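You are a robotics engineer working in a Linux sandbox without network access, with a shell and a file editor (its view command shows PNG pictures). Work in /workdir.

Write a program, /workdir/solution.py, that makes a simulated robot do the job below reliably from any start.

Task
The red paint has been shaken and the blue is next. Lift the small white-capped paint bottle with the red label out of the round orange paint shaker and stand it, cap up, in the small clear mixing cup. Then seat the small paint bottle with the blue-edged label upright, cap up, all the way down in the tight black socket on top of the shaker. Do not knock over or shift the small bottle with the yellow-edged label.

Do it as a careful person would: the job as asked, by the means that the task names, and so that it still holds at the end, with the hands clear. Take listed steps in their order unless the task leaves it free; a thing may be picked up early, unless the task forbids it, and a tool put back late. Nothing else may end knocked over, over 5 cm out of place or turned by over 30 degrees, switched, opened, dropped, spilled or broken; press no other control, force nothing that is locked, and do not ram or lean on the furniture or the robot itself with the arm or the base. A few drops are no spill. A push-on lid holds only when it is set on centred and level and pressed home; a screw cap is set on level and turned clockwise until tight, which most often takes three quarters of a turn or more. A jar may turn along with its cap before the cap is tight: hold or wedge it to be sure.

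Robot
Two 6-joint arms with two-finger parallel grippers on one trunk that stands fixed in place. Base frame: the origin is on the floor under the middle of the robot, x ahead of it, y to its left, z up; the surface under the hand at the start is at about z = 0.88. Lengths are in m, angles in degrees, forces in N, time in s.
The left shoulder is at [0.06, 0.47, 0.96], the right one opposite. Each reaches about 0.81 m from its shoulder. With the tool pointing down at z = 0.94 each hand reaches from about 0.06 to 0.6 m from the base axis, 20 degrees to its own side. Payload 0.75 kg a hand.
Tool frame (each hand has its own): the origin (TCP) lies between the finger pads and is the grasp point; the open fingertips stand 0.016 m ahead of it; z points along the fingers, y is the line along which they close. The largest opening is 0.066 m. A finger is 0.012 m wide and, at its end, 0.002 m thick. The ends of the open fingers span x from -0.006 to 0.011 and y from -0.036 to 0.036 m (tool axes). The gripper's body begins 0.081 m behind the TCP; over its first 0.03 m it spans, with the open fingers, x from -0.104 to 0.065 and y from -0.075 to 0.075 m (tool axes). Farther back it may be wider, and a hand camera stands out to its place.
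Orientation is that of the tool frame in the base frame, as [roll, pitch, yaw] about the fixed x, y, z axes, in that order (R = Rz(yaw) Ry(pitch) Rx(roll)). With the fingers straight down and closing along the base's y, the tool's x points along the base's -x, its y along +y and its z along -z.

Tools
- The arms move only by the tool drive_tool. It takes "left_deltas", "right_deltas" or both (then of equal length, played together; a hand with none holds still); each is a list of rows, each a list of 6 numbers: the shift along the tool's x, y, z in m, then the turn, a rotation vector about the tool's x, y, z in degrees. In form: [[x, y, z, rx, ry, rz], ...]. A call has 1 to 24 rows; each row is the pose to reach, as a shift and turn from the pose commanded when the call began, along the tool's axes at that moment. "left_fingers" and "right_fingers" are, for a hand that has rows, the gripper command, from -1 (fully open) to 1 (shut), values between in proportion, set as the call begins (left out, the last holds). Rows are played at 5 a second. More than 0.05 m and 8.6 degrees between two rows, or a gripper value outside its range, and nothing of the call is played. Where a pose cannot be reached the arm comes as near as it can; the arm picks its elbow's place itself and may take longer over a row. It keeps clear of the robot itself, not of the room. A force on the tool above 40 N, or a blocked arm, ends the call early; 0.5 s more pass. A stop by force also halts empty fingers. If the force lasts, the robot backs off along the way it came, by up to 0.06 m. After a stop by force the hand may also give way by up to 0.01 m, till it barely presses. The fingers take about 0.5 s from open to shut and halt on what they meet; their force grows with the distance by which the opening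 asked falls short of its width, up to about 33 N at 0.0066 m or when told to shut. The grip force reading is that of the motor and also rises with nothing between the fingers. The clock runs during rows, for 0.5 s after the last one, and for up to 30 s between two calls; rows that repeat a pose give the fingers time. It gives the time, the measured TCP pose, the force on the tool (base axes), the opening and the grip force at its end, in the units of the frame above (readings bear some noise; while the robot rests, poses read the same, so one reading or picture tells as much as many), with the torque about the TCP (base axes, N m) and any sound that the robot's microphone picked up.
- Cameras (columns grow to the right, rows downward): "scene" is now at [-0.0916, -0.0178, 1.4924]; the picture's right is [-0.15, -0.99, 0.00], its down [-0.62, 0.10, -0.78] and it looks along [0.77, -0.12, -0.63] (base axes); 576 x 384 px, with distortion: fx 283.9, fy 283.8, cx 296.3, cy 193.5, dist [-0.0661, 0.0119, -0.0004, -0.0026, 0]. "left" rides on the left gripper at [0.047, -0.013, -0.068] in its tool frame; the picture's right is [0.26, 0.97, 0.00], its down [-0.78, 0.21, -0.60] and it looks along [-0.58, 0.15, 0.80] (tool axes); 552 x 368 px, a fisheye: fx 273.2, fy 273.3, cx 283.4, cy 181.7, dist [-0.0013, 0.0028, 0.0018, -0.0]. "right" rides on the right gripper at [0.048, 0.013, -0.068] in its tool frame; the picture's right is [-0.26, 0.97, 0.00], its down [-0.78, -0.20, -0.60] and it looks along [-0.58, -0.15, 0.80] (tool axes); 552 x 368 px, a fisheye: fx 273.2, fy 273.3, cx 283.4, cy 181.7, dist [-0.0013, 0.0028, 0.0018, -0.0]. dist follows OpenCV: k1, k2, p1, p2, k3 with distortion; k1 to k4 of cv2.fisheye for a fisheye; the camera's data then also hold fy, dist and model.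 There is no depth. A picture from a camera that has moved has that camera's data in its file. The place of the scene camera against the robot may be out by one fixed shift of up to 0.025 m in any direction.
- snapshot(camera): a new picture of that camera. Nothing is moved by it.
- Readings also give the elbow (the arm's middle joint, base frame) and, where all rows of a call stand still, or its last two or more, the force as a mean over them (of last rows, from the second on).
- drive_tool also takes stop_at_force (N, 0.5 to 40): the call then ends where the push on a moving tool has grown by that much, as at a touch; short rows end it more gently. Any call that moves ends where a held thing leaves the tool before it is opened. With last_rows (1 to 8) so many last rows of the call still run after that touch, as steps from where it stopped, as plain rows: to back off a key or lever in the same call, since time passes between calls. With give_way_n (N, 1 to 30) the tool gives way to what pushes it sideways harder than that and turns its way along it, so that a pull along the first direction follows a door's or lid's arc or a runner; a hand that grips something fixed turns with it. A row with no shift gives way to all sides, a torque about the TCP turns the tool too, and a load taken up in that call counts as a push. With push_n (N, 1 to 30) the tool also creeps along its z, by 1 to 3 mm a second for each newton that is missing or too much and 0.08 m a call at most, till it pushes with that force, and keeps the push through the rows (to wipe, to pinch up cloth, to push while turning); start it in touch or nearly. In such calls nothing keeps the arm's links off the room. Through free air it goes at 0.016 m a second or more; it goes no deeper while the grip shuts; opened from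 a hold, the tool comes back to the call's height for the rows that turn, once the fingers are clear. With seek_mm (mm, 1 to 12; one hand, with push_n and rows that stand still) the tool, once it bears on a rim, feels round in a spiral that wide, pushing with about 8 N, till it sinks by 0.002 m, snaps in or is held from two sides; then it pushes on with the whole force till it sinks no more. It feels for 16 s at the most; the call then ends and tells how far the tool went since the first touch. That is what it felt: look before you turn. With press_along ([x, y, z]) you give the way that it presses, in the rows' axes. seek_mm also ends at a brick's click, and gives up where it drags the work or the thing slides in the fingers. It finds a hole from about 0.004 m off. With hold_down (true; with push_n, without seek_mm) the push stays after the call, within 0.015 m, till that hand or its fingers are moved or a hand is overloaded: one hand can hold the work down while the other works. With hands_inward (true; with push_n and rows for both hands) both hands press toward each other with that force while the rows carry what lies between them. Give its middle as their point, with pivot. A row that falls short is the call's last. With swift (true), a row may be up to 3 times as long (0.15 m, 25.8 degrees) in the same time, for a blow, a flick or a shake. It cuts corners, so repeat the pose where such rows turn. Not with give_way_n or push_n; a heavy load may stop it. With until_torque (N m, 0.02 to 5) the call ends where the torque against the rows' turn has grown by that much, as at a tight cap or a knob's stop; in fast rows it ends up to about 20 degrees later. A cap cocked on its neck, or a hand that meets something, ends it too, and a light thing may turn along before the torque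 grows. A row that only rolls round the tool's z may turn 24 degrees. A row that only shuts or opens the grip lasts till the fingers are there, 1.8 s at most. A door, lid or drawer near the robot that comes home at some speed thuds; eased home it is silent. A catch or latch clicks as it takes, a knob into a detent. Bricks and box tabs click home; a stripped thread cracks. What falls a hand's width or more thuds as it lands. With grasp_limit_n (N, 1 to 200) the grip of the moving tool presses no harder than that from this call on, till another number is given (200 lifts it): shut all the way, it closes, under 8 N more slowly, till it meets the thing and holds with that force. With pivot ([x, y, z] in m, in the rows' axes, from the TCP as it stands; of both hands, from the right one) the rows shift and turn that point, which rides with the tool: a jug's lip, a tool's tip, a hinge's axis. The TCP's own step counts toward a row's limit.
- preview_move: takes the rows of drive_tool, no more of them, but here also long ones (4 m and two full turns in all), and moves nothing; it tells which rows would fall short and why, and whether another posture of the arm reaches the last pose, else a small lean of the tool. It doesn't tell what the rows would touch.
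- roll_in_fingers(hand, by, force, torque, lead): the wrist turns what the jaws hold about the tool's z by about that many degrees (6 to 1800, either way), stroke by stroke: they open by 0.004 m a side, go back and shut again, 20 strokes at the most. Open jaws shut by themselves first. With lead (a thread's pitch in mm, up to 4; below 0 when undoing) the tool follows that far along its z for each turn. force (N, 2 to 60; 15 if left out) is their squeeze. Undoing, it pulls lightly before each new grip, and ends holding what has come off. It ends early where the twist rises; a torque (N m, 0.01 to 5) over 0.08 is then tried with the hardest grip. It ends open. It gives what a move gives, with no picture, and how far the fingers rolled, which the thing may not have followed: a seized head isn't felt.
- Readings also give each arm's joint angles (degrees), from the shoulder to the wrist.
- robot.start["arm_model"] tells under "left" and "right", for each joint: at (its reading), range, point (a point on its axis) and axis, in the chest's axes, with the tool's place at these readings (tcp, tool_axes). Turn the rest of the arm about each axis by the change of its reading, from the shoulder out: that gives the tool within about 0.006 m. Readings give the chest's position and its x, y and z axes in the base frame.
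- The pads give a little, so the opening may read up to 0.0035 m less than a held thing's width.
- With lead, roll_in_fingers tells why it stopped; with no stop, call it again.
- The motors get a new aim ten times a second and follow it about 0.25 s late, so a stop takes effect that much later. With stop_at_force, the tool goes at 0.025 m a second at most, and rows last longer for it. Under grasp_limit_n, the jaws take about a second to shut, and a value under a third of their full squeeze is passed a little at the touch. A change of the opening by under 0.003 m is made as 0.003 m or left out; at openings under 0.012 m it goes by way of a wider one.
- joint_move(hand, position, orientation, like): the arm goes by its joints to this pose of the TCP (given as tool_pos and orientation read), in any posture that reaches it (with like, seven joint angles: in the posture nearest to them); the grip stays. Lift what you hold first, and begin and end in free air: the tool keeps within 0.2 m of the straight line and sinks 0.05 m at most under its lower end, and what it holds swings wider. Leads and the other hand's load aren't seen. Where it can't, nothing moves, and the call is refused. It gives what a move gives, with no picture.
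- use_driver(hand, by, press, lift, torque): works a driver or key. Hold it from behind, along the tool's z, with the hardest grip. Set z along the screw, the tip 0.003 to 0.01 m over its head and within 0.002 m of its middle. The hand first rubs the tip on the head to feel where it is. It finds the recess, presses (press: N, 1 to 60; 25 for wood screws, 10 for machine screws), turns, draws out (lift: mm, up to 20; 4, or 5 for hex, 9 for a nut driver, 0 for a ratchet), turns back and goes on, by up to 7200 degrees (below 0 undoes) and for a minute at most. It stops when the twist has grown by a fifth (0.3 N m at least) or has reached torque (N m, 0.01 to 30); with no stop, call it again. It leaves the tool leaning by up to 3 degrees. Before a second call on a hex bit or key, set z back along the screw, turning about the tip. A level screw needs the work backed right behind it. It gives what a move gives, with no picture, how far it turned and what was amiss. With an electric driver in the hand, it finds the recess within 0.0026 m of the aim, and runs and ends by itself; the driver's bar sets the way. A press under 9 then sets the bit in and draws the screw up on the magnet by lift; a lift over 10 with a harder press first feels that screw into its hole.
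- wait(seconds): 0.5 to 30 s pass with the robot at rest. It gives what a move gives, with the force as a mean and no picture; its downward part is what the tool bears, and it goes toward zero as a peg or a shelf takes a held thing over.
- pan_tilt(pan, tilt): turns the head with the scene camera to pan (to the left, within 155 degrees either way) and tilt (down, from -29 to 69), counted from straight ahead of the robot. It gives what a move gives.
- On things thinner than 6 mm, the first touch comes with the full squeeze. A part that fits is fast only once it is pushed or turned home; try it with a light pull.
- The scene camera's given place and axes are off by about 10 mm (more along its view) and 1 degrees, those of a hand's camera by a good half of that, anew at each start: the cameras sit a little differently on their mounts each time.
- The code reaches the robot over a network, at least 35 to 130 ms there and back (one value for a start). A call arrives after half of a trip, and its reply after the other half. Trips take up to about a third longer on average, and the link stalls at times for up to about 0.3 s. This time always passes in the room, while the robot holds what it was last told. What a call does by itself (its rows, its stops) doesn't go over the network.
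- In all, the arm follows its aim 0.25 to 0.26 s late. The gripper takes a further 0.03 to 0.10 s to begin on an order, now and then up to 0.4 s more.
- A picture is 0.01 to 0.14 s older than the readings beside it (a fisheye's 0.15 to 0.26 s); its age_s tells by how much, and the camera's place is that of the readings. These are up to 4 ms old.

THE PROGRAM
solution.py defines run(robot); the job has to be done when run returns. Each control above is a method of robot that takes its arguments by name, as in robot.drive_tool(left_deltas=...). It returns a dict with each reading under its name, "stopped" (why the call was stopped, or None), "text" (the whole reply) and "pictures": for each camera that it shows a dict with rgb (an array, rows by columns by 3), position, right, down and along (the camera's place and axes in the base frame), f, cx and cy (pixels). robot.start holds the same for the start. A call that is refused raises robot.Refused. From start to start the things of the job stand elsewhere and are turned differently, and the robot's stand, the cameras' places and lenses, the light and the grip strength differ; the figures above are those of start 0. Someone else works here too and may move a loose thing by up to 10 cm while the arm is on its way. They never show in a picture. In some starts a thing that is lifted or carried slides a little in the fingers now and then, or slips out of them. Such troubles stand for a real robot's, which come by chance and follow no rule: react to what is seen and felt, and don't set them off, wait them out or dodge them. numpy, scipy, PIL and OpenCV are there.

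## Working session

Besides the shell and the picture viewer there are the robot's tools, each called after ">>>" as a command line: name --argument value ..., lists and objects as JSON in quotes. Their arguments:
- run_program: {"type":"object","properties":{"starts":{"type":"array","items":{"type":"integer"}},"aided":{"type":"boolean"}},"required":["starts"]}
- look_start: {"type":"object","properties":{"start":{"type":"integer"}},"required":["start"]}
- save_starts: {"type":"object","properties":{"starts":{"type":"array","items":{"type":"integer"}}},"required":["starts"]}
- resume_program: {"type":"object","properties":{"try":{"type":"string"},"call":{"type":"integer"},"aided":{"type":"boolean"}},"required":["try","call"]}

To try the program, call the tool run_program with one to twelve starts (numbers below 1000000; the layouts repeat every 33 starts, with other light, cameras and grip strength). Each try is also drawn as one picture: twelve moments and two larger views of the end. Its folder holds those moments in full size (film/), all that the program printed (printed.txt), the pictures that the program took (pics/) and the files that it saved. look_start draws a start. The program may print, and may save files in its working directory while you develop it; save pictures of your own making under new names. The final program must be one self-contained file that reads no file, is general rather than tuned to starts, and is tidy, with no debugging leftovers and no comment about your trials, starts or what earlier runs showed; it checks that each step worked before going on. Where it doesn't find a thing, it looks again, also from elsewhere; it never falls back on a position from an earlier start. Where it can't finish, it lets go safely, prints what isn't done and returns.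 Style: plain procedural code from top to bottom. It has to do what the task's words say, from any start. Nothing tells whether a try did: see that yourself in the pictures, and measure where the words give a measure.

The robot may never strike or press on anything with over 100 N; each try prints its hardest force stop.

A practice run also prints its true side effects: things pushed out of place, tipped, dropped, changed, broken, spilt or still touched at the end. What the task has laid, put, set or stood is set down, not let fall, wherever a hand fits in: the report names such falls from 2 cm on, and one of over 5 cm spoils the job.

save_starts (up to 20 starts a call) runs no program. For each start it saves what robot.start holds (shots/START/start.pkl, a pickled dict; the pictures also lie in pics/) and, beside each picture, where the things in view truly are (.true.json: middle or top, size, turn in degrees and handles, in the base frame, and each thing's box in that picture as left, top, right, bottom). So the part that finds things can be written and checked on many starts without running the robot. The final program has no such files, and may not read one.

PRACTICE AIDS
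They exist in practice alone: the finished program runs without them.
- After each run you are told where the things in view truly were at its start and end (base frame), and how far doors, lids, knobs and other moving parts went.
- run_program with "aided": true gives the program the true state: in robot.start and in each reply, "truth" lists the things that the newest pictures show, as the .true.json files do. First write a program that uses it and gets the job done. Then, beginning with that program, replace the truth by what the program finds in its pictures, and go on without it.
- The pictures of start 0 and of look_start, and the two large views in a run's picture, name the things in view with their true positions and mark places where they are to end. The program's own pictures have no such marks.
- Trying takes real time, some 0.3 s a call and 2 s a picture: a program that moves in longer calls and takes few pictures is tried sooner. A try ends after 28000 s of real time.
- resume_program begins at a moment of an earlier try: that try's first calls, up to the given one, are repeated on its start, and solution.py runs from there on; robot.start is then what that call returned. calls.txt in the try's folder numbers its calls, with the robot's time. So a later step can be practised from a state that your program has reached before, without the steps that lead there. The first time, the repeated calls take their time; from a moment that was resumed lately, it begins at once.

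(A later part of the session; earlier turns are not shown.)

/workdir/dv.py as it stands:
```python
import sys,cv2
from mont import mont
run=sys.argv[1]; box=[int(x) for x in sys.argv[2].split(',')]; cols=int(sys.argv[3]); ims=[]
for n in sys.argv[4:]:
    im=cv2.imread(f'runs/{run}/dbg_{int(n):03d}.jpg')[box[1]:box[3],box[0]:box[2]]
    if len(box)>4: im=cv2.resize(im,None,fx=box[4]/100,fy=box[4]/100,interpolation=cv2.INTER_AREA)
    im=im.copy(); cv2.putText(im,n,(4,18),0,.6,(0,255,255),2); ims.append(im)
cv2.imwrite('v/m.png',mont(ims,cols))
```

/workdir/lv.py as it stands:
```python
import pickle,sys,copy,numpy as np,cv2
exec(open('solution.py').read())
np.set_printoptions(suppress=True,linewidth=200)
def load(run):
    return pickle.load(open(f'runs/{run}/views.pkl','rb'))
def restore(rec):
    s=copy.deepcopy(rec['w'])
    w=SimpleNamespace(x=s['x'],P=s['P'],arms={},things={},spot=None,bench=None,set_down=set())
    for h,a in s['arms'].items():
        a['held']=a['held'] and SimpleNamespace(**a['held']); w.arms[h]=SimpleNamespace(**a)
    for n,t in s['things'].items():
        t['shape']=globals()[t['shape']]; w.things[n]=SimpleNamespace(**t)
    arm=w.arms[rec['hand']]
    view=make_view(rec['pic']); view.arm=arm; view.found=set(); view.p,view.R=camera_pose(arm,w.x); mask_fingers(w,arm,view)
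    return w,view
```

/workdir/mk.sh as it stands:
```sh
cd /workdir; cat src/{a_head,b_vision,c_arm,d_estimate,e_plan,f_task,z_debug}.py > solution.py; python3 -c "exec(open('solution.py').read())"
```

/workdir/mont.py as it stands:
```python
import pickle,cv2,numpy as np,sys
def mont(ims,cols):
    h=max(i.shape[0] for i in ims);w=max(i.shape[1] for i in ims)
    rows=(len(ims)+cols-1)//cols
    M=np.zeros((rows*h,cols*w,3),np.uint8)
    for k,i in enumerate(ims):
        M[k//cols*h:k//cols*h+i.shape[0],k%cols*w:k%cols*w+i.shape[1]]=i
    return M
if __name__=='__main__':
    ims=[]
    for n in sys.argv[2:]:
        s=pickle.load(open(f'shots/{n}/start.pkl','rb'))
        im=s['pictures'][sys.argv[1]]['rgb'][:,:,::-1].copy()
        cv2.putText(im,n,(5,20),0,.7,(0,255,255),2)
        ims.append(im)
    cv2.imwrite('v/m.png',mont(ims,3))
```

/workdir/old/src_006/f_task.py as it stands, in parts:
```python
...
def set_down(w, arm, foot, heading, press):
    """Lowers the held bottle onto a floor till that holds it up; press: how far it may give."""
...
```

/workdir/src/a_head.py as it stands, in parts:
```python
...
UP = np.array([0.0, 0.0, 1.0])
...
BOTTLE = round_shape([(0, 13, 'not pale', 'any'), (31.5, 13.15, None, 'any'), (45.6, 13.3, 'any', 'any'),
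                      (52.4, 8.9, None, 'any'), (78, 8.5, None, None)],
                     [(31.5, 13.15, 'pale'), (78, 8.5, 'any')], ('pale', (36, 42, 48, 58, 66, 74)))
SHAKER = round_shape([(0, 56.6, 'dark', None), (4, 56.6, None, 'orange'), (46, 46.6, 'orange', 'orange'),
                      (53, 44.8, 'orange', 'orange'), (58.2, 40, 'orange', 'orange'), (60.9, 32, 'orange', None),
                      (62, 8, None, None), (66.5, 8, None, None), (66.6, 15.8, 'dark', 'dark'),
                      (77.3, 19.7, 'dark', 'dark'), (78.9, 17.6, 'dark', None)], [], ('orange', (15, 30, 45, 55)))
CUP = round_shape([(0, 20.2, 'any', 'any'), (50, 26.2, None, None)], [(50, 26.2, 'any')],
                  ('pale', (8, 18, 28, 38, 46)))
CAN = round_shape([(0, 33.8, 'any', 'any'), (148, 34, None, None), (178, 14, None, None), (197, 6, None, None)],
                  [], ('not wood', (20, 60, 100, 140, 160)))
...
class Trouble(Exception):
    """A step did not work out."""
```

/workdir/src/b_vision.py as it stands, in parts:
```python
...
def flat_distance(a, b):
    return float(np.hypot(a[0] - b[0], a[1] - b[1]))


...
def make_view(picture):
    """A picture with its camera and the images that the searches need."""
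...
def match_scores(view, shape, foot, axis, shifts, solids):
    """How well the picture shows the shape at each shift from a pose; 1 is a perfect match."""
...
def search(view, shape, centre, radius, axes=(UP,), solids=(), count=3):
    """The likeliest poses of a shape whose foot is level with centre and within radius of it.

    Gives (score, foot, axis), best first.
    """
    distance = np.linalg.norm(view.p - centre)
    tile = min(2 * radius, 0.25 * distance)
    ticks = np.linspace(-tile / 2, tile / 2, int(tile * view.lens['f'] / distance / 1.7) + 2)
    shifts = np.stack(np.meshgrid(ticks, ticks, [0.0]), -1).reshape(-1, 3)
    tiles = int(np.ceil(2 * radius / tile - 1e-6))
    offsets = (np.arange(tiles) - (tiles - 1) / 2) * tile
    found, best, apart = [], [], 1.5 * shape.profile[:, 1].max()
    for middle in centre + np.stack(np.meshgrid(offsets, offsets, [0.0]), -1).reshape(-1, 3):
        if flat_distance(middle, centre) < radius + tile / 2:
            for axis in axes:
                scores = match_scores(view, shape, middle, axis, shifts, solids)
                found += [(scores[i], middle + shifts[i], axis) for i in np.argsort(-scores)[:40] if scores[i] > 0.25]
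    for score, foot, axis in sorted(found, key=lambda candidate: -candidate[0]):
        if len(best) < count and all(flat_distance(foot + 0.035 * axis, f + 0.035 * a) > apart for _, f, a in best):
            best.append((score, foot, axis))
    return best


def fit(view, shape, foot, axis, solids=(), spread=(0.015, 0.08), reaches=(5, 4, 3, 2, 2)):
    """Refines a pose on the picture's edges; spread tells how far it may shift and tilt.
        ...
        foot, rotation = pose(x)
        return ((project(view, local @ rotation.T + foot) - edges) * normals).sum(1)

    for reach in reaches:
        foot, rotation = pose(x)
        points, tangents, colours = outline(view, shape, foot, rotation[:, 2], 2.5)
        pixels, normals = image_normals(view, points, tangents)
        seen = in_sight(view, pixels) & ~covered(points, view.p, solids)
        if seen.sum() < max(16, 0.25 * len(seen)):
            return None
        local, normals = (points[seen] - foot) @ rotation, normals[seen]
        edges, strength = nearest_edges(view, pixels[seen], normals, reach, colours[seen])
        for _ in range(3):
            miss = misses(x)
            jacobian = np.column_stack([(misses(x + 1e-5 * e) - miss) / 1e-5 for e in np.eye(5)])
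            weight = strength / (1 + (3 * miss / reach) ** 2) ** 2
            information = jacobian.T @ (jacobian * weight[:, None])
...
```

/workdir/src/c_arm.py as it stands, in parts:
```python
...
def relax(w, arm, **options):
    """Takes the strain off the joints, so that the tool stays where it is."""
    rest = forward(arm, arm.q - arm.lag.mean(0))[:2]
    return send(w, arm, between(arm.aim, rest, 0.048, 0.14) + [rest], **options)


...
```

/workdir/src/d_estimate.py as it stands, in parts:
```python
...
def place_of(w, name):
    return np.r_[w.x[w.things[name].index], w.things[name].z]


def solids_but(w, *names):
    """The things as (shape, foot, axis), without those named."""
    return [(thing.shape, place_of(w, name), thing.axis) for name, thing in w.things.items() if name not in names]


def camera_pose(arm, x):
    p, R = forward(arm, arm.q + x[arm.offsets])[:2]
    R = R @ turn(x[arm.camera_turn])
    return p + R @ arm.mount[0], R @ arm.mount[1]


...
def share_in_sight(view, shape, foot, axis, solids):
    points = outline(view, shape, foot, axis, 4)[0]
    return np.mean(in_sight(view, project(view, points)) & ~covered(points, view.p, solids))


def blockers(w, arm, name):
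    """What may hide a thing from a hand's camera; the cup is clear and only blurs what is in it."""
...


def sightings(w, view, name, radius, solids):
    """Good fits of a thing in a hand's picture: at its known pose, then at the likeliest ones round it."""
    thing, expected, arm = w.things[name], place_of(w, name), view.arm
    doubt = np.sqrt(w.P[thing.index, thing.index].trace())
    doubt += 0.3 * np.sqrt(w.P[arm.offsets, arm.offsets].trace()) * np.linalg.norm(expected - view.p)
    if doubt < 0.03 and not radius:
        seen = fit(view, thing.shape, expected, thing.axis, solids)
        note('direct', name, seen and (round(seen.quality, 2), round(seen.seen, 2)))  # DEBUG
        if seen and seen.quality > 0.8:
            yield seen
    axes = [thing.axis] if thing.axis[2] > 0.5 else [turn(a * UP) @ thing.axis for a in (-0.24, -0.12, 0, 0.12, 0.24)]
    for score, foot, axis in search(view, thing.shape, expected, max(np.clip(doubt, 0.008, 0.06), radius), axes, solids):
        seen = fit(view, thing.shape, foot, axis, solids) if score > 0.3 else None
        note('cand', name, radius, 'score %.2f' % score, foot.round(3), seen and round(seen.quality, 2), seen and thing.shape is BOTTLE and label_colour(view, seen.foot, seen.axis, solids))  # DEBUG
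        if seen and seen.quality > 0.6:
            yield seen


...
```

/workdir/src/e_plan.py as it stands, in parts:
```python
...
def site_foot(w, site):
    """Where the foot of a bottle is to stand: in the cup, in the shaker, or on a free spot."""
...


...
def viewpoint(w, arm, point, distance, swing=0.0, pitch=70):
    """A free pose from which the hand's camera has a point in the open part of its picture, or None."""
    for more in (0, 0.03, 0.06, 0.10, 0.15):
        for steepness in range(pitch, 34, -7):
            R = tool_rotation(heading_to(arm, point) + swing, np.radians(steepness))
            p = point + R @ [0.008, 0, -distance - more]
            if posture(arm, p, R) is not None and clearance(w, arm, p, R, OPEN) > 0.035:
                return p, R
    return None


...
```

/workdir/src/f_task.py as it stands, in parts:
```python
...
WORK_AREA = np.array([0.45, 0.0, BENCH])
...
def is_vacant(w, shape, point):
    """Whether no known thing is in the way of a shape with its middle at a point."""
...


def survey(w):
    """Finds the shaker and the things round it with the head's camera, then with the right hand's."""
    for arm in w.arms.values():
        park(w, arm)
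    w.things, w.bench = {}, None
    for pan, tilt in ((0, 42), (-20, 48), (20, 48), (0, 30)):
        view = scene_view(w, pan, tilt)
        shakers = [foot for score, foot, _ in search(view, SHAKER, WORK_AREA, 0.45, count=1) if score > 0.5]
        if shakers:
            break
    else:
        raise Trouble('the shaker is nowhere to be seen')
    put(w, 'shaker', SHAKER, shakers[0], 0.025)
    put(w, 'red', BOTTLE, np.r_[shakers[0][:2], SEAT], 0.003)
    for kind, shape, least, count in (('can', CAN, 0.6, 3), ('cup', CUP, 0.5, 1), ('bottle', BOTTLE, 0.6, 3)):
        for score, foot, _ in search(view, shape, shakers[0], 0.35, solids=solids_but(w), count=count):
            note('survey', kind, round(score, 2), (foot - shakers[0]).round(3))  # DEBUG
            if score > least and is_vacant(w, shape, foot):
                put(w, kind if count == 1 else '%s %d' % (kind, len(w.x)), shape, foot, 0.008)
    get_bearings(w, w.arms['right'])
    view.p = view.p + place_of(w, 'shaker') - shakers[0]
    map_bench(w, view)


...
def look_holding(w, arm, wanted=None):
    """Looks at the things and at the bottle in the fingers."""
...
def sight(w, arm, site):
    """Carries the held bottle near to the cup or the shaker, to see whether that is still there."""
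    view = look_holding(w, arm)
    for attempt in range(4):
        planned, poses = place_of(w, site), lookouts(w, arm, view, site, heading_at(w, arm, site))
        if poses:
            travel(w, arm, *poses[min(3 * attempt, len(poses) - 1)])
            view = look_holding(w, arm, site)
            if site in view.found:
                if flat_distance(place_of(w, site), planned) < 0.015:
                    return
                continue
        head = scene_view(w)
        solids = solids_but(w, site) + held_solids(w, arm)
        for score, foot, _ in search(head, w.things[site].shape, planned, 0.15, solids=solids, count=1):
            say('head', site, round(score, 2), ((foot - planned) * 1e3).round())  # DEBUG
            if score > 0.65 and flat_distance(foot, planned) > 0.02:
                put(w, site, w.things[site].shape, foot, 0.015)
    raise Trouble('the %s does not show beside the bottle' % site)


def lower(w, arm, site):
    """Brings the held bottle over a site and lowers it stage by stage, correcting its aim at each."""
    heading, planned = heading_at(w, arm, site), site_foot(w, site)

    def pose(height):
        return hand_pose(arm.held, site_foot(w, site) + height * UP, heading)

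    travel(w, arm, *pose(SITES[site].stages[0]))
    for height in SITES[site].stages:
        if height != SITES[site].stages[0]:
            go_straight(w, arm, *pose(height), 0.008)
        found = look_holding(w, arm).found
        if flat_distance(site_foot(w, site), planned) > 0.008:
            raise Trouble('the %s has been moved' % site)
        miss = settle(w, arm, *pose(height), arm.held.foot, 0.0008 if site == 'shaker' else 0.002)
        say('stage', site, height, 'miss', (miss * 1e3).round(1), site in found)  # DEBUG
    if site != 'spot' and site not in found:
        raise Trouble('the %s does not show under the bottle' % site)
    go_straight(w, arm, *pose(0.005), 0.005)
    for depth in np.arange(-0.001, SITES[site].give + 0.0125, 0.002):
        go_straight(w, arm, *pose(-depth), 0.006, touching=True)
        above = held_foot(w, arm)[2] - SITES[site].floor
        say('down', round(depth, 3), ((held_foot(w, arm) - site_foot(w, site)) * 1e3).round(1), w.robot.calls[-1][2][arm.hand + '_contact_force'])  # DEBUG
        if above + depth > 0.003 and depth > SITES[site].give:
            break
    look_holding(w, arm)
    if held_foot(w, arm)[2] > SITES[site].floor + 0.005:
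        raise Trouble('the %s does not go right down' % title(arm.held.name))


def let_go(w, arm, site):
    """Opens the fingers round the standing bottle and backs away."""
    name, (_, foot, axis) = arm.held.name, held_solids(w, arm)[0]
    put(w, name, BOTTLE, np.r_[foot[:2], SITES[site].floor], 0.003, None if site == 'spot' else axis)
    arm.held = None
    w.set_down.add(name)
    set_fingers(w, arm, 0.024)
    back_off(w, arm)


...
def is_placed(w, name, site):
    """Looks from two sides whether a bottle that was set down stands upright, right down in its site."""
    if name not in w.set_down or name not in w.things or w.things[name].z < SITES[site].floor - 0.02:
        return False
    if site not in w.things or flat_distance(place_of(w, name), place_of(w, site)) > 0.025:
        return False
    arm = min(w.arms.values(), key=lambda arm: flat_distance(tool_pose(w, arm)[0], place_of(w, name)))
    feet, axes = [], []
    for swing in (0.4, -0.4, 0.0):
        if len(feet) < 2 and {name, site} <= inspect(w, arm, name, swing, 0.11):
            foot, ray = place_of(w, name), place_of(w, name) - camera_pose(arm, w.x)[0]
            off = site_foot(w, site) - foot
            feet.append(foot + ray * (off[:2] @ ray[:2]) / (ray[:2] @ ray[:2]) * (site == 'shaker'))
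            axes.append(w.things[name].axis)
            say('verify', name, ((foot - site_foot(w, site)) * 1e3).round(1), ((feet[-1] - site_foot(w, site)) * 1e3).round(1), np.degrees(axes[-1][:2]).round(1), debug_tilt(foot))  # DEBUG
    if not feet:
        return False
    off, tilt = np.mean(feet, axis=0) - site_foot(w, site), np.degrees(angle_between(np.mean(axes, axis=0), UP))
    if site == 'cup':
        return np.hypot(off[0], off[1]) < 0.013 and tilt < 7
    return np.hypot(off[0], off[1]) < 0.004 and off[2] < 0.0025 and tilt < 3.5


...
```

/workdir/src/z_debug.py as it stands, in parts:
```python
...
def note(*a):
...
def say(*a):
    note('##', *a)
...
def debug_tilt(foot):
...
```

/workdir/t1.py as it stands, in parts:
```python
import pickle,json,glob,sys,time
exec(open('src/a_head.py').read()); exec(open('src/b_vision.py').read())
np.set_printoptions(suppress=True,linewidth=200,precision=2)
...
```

```bash
cd /workdir && grep '^## front\|^survey' runs/008_start3/notes.txt runs/008_start0/notes.txt | cut -c6-330; grep -n 'VIEW\|stage shaker' runs/008_start3/notes.txt | sed -n '20,30p' | cut -c1-100; sed -n '/^VIEW 24/,/^VIEW 25/p' runs/008_start3/notes.txt | cut -c1-120 | grep -v can\ 2; python3 dv.py 008_start3 0,0,1104,736,55 3 1 2 23 24 25 26
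```

```text
008_start3/notes.txt:survey can 0.71 [-0.026  0.258  0.   ]
008_start3/notes.txt:survey can 0.67 [0.01  0.341 0.   ]
008_start3/notes.txt:survey can 0.64 [-0.026  0.398  0.   ]
008_start3/notes.txt:survey cup 0.88 [-0.119  0.165  0.   ]
008_start3/notes.txt:survey bottle 0.72 [-0.114 -0.067  0.   ]
008_start3/notes.txt:survey bottle 0.69 [-0.119  0.     0.   ]
008_start3/notes.txt:survey bottle 0.62 [ 0.109 -0.016  0.   ]
008_start3/notes.txt:## front 0.181 {'can 24': [0.01, 0.341], 'bottle 30': [-0.114, -0.067], 'bottle 32': [-0.119, 0.0], 'shaker': [0.0, 0.0], 'can 22': [-0.028, 0.258], 'can 26': [-0.016, 0.385], 'red': [0.0, -0.0], 'cup': [-0.116, 0.157]}
008_start0/notes.txt:survey can 0.81 [-0.031  0.246  0.   ]
008_start0/notes.txt:survey can 0.79 [-0.026  0.159  0.   ]
008_start0/notes.txt:survey can 0.6 [-0.344 -0.421  0.   ]
008_start0/notes.txt:survey cup 0.85 [-0.138  0.138  0.   ]
008_start0/notes.txt:survey bottle 0.83 [-0.118 -0.062  0.   ]
008_start0/notes.txt:survey bottle 0.8 [-0.118  0.     0.   ]
008_start0/notes.txt:survey bottle 0.67 [ 0.087 -0.026  0.   ]
008_start0/notes.txt:## front 0.174 {'can 26': [-0.344, -0.421], 'shaker': [0.0, 0.0], 'red': [-0.0, -0.0], 'can 22': [-0.03, 0.238], 'can 24': [-0.026, 0.16], 'cup': [-0.134, 0.138], 'bottle 30': [-0.115, -0.059], 'bottle 32': [-0.115, 0.001]}
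297:VIEW 20 ['blue', 'can 26', 'cup', 'shaker'] off [ 0.3  0.2 -0.3  3.3 -2.3  1.9]
308:VIEW 21 ['cup', 'shaker'] off [ 0.3  0.2 -0.3  3.2 -2.3  2. ]
320:VIEW 22 ['red', 'shaker'] off [ 0.3  0.2 -0.3  3.2 -2.3  1.9]
331:VIEW 23 [] off [ 0.3  0.2 -0.3  3.2 -2.3  1.9]
333:## stage shaker 0.037 miss [-0.5 -0.5  0.1] False
342:VIEW 24 [] off [ 0.3  0.2 -0.3  3.2 -2.3  1.9]
344:## stage shaker 0.014 miss [ 0.5 -0.1  0.3] False
354:VIEW 25 [] off [ 0.3  0.2 -0.3  3.2 -2.3  1.9]
367:VIEW 26 ['can 22', 'red', 'shaker'] off [ 0.2  0.4 -0.4  3.2 -2.3  2.2]
378:VIEW 27 [] off [ 0.2  0.4 -0.4  3.2 -2.3  2.2]
380:## stage shaker 0.037 miss [ 0.5 -0.3 -0.4] False
VIEW 24 [] off [ 0.3  0.2 -0.3  3.2 -2.3  1.9]
## held [41.3  0.3 54. ] d [-0.  -0.1  0. ] [54.1 -0.3] q [0.96] world [ 0.5304 -0.0337  0.9629] [ 0.1 -0.3] TRUE [0.53,
## stage shaker 0.014 miss [ 0.5 -0.1  0.3] False
## TROUBLE the shaker does not show under the bottle
direct shaker None
direct cup None
direct bottle 30 None
direct red None
VIEW 25 [] off [ 0.3  0.2 -0.3  3.2 -2.3  1.9]
```

View /workdir/v/m.png

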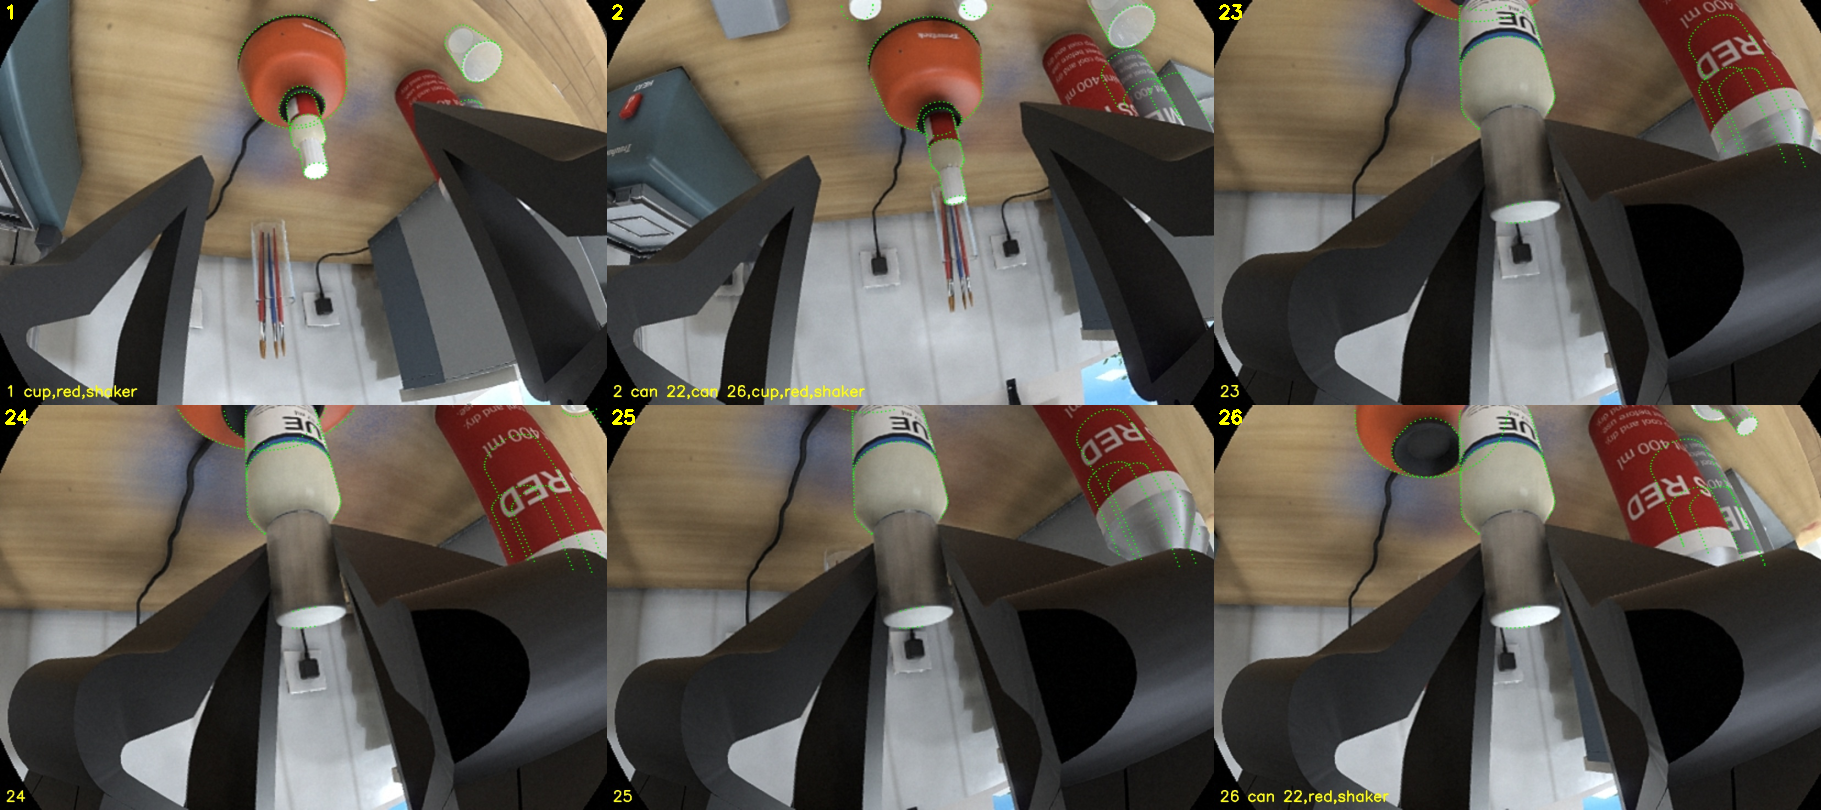

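```bash
cd /workdir && cat > t4.py <<'E'
from lv import *
import glob
pics=[]
for n in [0,6,7,13,14,15,18,19,20,21,22,23,26,27,28,29,30,31,32]:
    st=pickle.load(open(f'shots/{n}/start.pkl','rb'))
    if st['left_tool_pos'][1]>.3: pics.append((n,st['pictures']['scene']))
for r in sorted(glob.glob('runs/00[78]*/calls.pkl')):
    st,calls=pickle.load(open(r,'rb'))
    pics.append((r[5:15],[c[2]['pictures']['scene'] for c in calls if c[0]=='snapshot' and c[1]['camera']=='scene'][0]))
for n,pic in pics:
    view=make_view(pic)
    sh=search(view,SHAKER,WORK_AREA,.45,count=1)[0][1]
    solids=[(SHAKER,sh,UP),(BOTTLE,sh+[0,0,.071],UP)]
    out=[]
    for score,foot,_ in search(view,CAN,sh,.35,solids=solids,count=7):
        seen=fit(view,CAN,foot,UP,solids,spread=(.01,.02))
        d=foot-sh; tag='R' if flat_distance(d,(-.03,.16))<.025 else 'G' if flat_distance(d,(-.03,.25))<.025 else ''
        out.append('%s%.2f/%s'%(tag,score,seen and '%.2f'%seen.quality)+('' if tag else '(%.2f,%.2f)'%tuple(d[:2])))
    print(n,' '.join(out))
E
export OMP_NUM_THREADS=1 OPENBLAS_NUM_THREADS=1; python3 t4.py
```

```text
0 R0.80/0.92 G0.80/0.95 0.58/0.49(-0.03,0.38) 0.57/0.41(0.04,0.34) 0.56/0.44(-0.30,-0.38) 0.54/0.52(0.43,0.35) 0.53/0.49(-0.35,-0.43)
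6 R0.79/0.95 G0.73/0.95 0.67/0.59(-0.04,0.38) 0.61/0.44(0.04,0.34) 0.55/0.54(0.06,0.42) 0.55/0.46(0.12,0.37) 0.53/0.41(0.14,0.45)
7 G0.78/0.98 R0.74/0.93 0.61/0.51(0.03,0.34) 0.58/0.46(0.08,0.35) 0.53/0.40(-0.33,-0.02) 0.53/0.46(-0.32,0.27) 0.46/0.51(-0.34,-0.08)
13 G0.80/0.93 0.69/0.56(-0.38,-0.42) R0.64/0.84 0.63/0.42(0.04,0.34) 0.60/0.84(0.42,0.35) 0.60/0.49(-0.03,0.38) 0.53/0.53(0.06,0.42)
15 R0.85/0.93 G0.76/1.00 0.67/0.67(0.04,0.33) 0.61/0.51(-0.02,0.39) 0.60/0.87(0.42,0.34) 0.59/0.43(0.09,0.35) 0.59/0.54(0.07,0.42)
19 G0.76/0.72 R0.69/0.79 0.61/0.56(-0.04,0.39) 0.59/0.44(0.04,0.35) 0.54/0.46(0.10,0.37) 0.51/0.43(0.15,0.39) 0.50/0.63(0.02,0.27)
20 G0.69/0.93 0.64/0.37(0.04,0.34) R0.63/0.82 0.60/0.51(-0.02,0.39) 0.60/0.63(0.04,0.27) 0.53/0.46(0.14,0.38) 0.53/0.60(0.45,0.05)
22 R0.79/0.94 G0.67/0.82 0.63/0.45(-0.03,0.41) 0.62/0.76(0.01,0.35) 0.58/0.68(0.14,-0.32) 0.58/0.58(0.09,-0.30) 0.52/0.48(0.07,0.38)
23 R0.77/0.85 G0.75/0.97 0.60/0.46(0.03,0.34) 0.57/0.46(-0.02,0.39) 0.56/0.42(0.15,-0.37) 0.55/0.43(0.09,0.35) 0.51/0.49(0.17,0.38)
28 R0.73/0.92 G0.65/0.89 0.59/0.49(0.03,0.34) 0.53/0.54(0.04,0.27) 0.53/0.51(-0.02,0.39) 0.51/0.49(0.03,0.41) 0.50/0.57(0.02,-0.28)
29 R0.82/0.93 G0.71/0.96 0.65/0.68(0.01,0.33) 0.63/0.63(-0.02,0.39) 0.57/0.46(0.07,0.35) 0.56/0.51(0.08,0.43) 0.53/0.39(0.12,0.38)
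007_start0 G0.83/0.92 R0.81/0.92 0.59/0.46(0.06,0.34) 0.59/0.54(-0.04,0.38) 0.55/0.50(-0.35,-0.42) 0.53/0.43(0.11,0.35) 0.51/0.49(0.16,0.37)
007_start3 G0.72/0.95 0.66/0.82(0.01,0.34) R0.60/0.83 0.57/0.59(-0.03,0.40) 0.56/0.46(0.07,0.37) 0.54/0.62(0.03,0.28) 0.54/0.41(0.12,0.39)
008_start0 G0.81/1.00 R0.79/0.92 0.60/0.50(-0.34,-0.42) 0.59/0.43(-0.30,-0.36) 0.57/0.54(-0.04,0.38) 0.55/0.44(0.04,0.33) 0.52/0.44(0.09,0.35)
008_start3 G0.71/0.82 0.67/0.79(0.01,0.34) 0.64/0.54(-0.03,0.40) R0.58/0.78 0.58/0.41(0.11,0.39) 0.53/0.46(0.06,0.36) 0.53/0.62(0.04,0.28)
```

```bash
cd /workdir && python3 - <<'E'
s=open('src/b_vision.py').read()
s=s.replace('''                scores = match_scores(view, shape, middle, axis, shifts, solids)
''','''                scores = match_scores(view, shape, middle, axis, shifts, solids)
                scores *= np.linalg.norm(middle + shifts - centre, axis=1) < 1.1 * radius
''')
s=s.replace("if seen.sum() < max(16, 0.25 * len(seen)):","if seen.sum() < max(16, 0.12 * len(seen)):")
open('src/b_vision.py','w').write(s)
s=open('src/d_estimate.py').read()
s=s.replace("        if seen and seen.quality > 0.6:\n            yield seen","        if seen and seen.quality > 0.6 and seen.seen > 0.25:\n            yield seen")
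open('src/d_estimate.py','w').write(s)
s=open('src/e_plan.py').read()
s=s.replace("p = point + R @ [0.008, 0, -distance - more]","p = point + R @ [0.3 * (distance + more) - 0.027, 0, -distance - more]")
open('src/e_plan.py','w').write(s)
s=open('src/f_task.py').read()
s=s.replace('''    for kind, shape, least, count in (('can', CAN, 0.6, 3), ('cup', CUP, 0.5, 1), ('bottle', BOTTLE, 0.6, 3)):
        for score, foot, _ in search(view, shape, shakers[0], 0.35, solids=solids_but(w), count=count):
            note('survey', kind, round(score, 2), (foot - shakers[0]).round(3))  # DEBUG
            if score > least and is_vacant(w, shape, foot):
''','''    for kind, shape, least, count in (('can', CAN, 0.42, 7), ('cup', CUP, 0.5, 1), ('bottle', BOTTLE, 0.6, 3)):
        solids = solids_but(w)
        for score, foot, _ in search(view, shape, shakers[0], 0.32, solids=solids, count=count):
            seen = fit(view, shape, foot, UP, solids, (0.01, 0.02))
            note('survey', kind, round(score, 2), seen and round(seen.quality, 2), (foot - shakers[0]).round(3))  # DEBUG
            if score > least and seen and seen.quality > 0.64 and is_vacant(w, shape, foot):
''')
s=s.replace('''        found = look_holding(w, arm).found
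''','''        view = look_holding(w, arm)
''').replace("miss * 1e3).round(1), site in found)","miss * 1e3).round(1), site in view.found)")
s=s.replace('''    if site != 'spot' and site not in found:
        raise Trouble('the %s does not show under the bottle' % site)
''','''    if site != 'spot' and site not in view.found:
        if share_in_sight(view, w.things[site].shape, place_of(w, site), UP, blockers(w, arm, site)) > 0.25:
            raise Trouble('the %s does not show under the bottle' % site)
''')
s=s.replace('''            foot, ray = place_of(w, name), place_of(w, name) - camera_pose(arm, w.x)[0]
            off = site_foot(w, site) - foot
            feet.append(foot + ray * (off[:2] @ ray[:2]) / (ray[:2] @ ray[:2]) * (site == 'shaker'))
            axes.append(w.things[name].axis)
            say('verify', name, ((foot - site_foot(w, site)) * 1e3).round(1), ((feet[-1] - site_foot(w, site)) * 1e3).round(1), np.degrees(axes[-1][:2]).round(1), debug_tilt(foot))  # DEBUG
''','''            feet.append(place_of(w, name) - site_foot(w, site))
            axes.append(w.things[name].axis)
            say('verify', name, (feet[-1] * 1e3).round(1), np.degrees(axes[-1][:2]).round(1), debug_tilt(place_of(w, name)))  # DEBUG
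''').replace("np.mean(feet, axis=0) - site_foot(w, site), np","np.mean(feet, axis=0), np")
s=s.replace("return np.hypot(off[0], off[1]) < 0.004 and off[2] < 0.0025 and tilt < 3.5","return np.hypot(off[0], off[1]) < 0.005 and off[2] < 0.003 and tilt < 3.5")
s=s.replace('''    w.set_down.add(name)
    set_fingers''','''    w.set_down.add(name)
    relax(w, arm)
    set_fingers''')
open('src/f_task.py','w').write(s)
E
bash mk.sh
```

```text
(no output)
```

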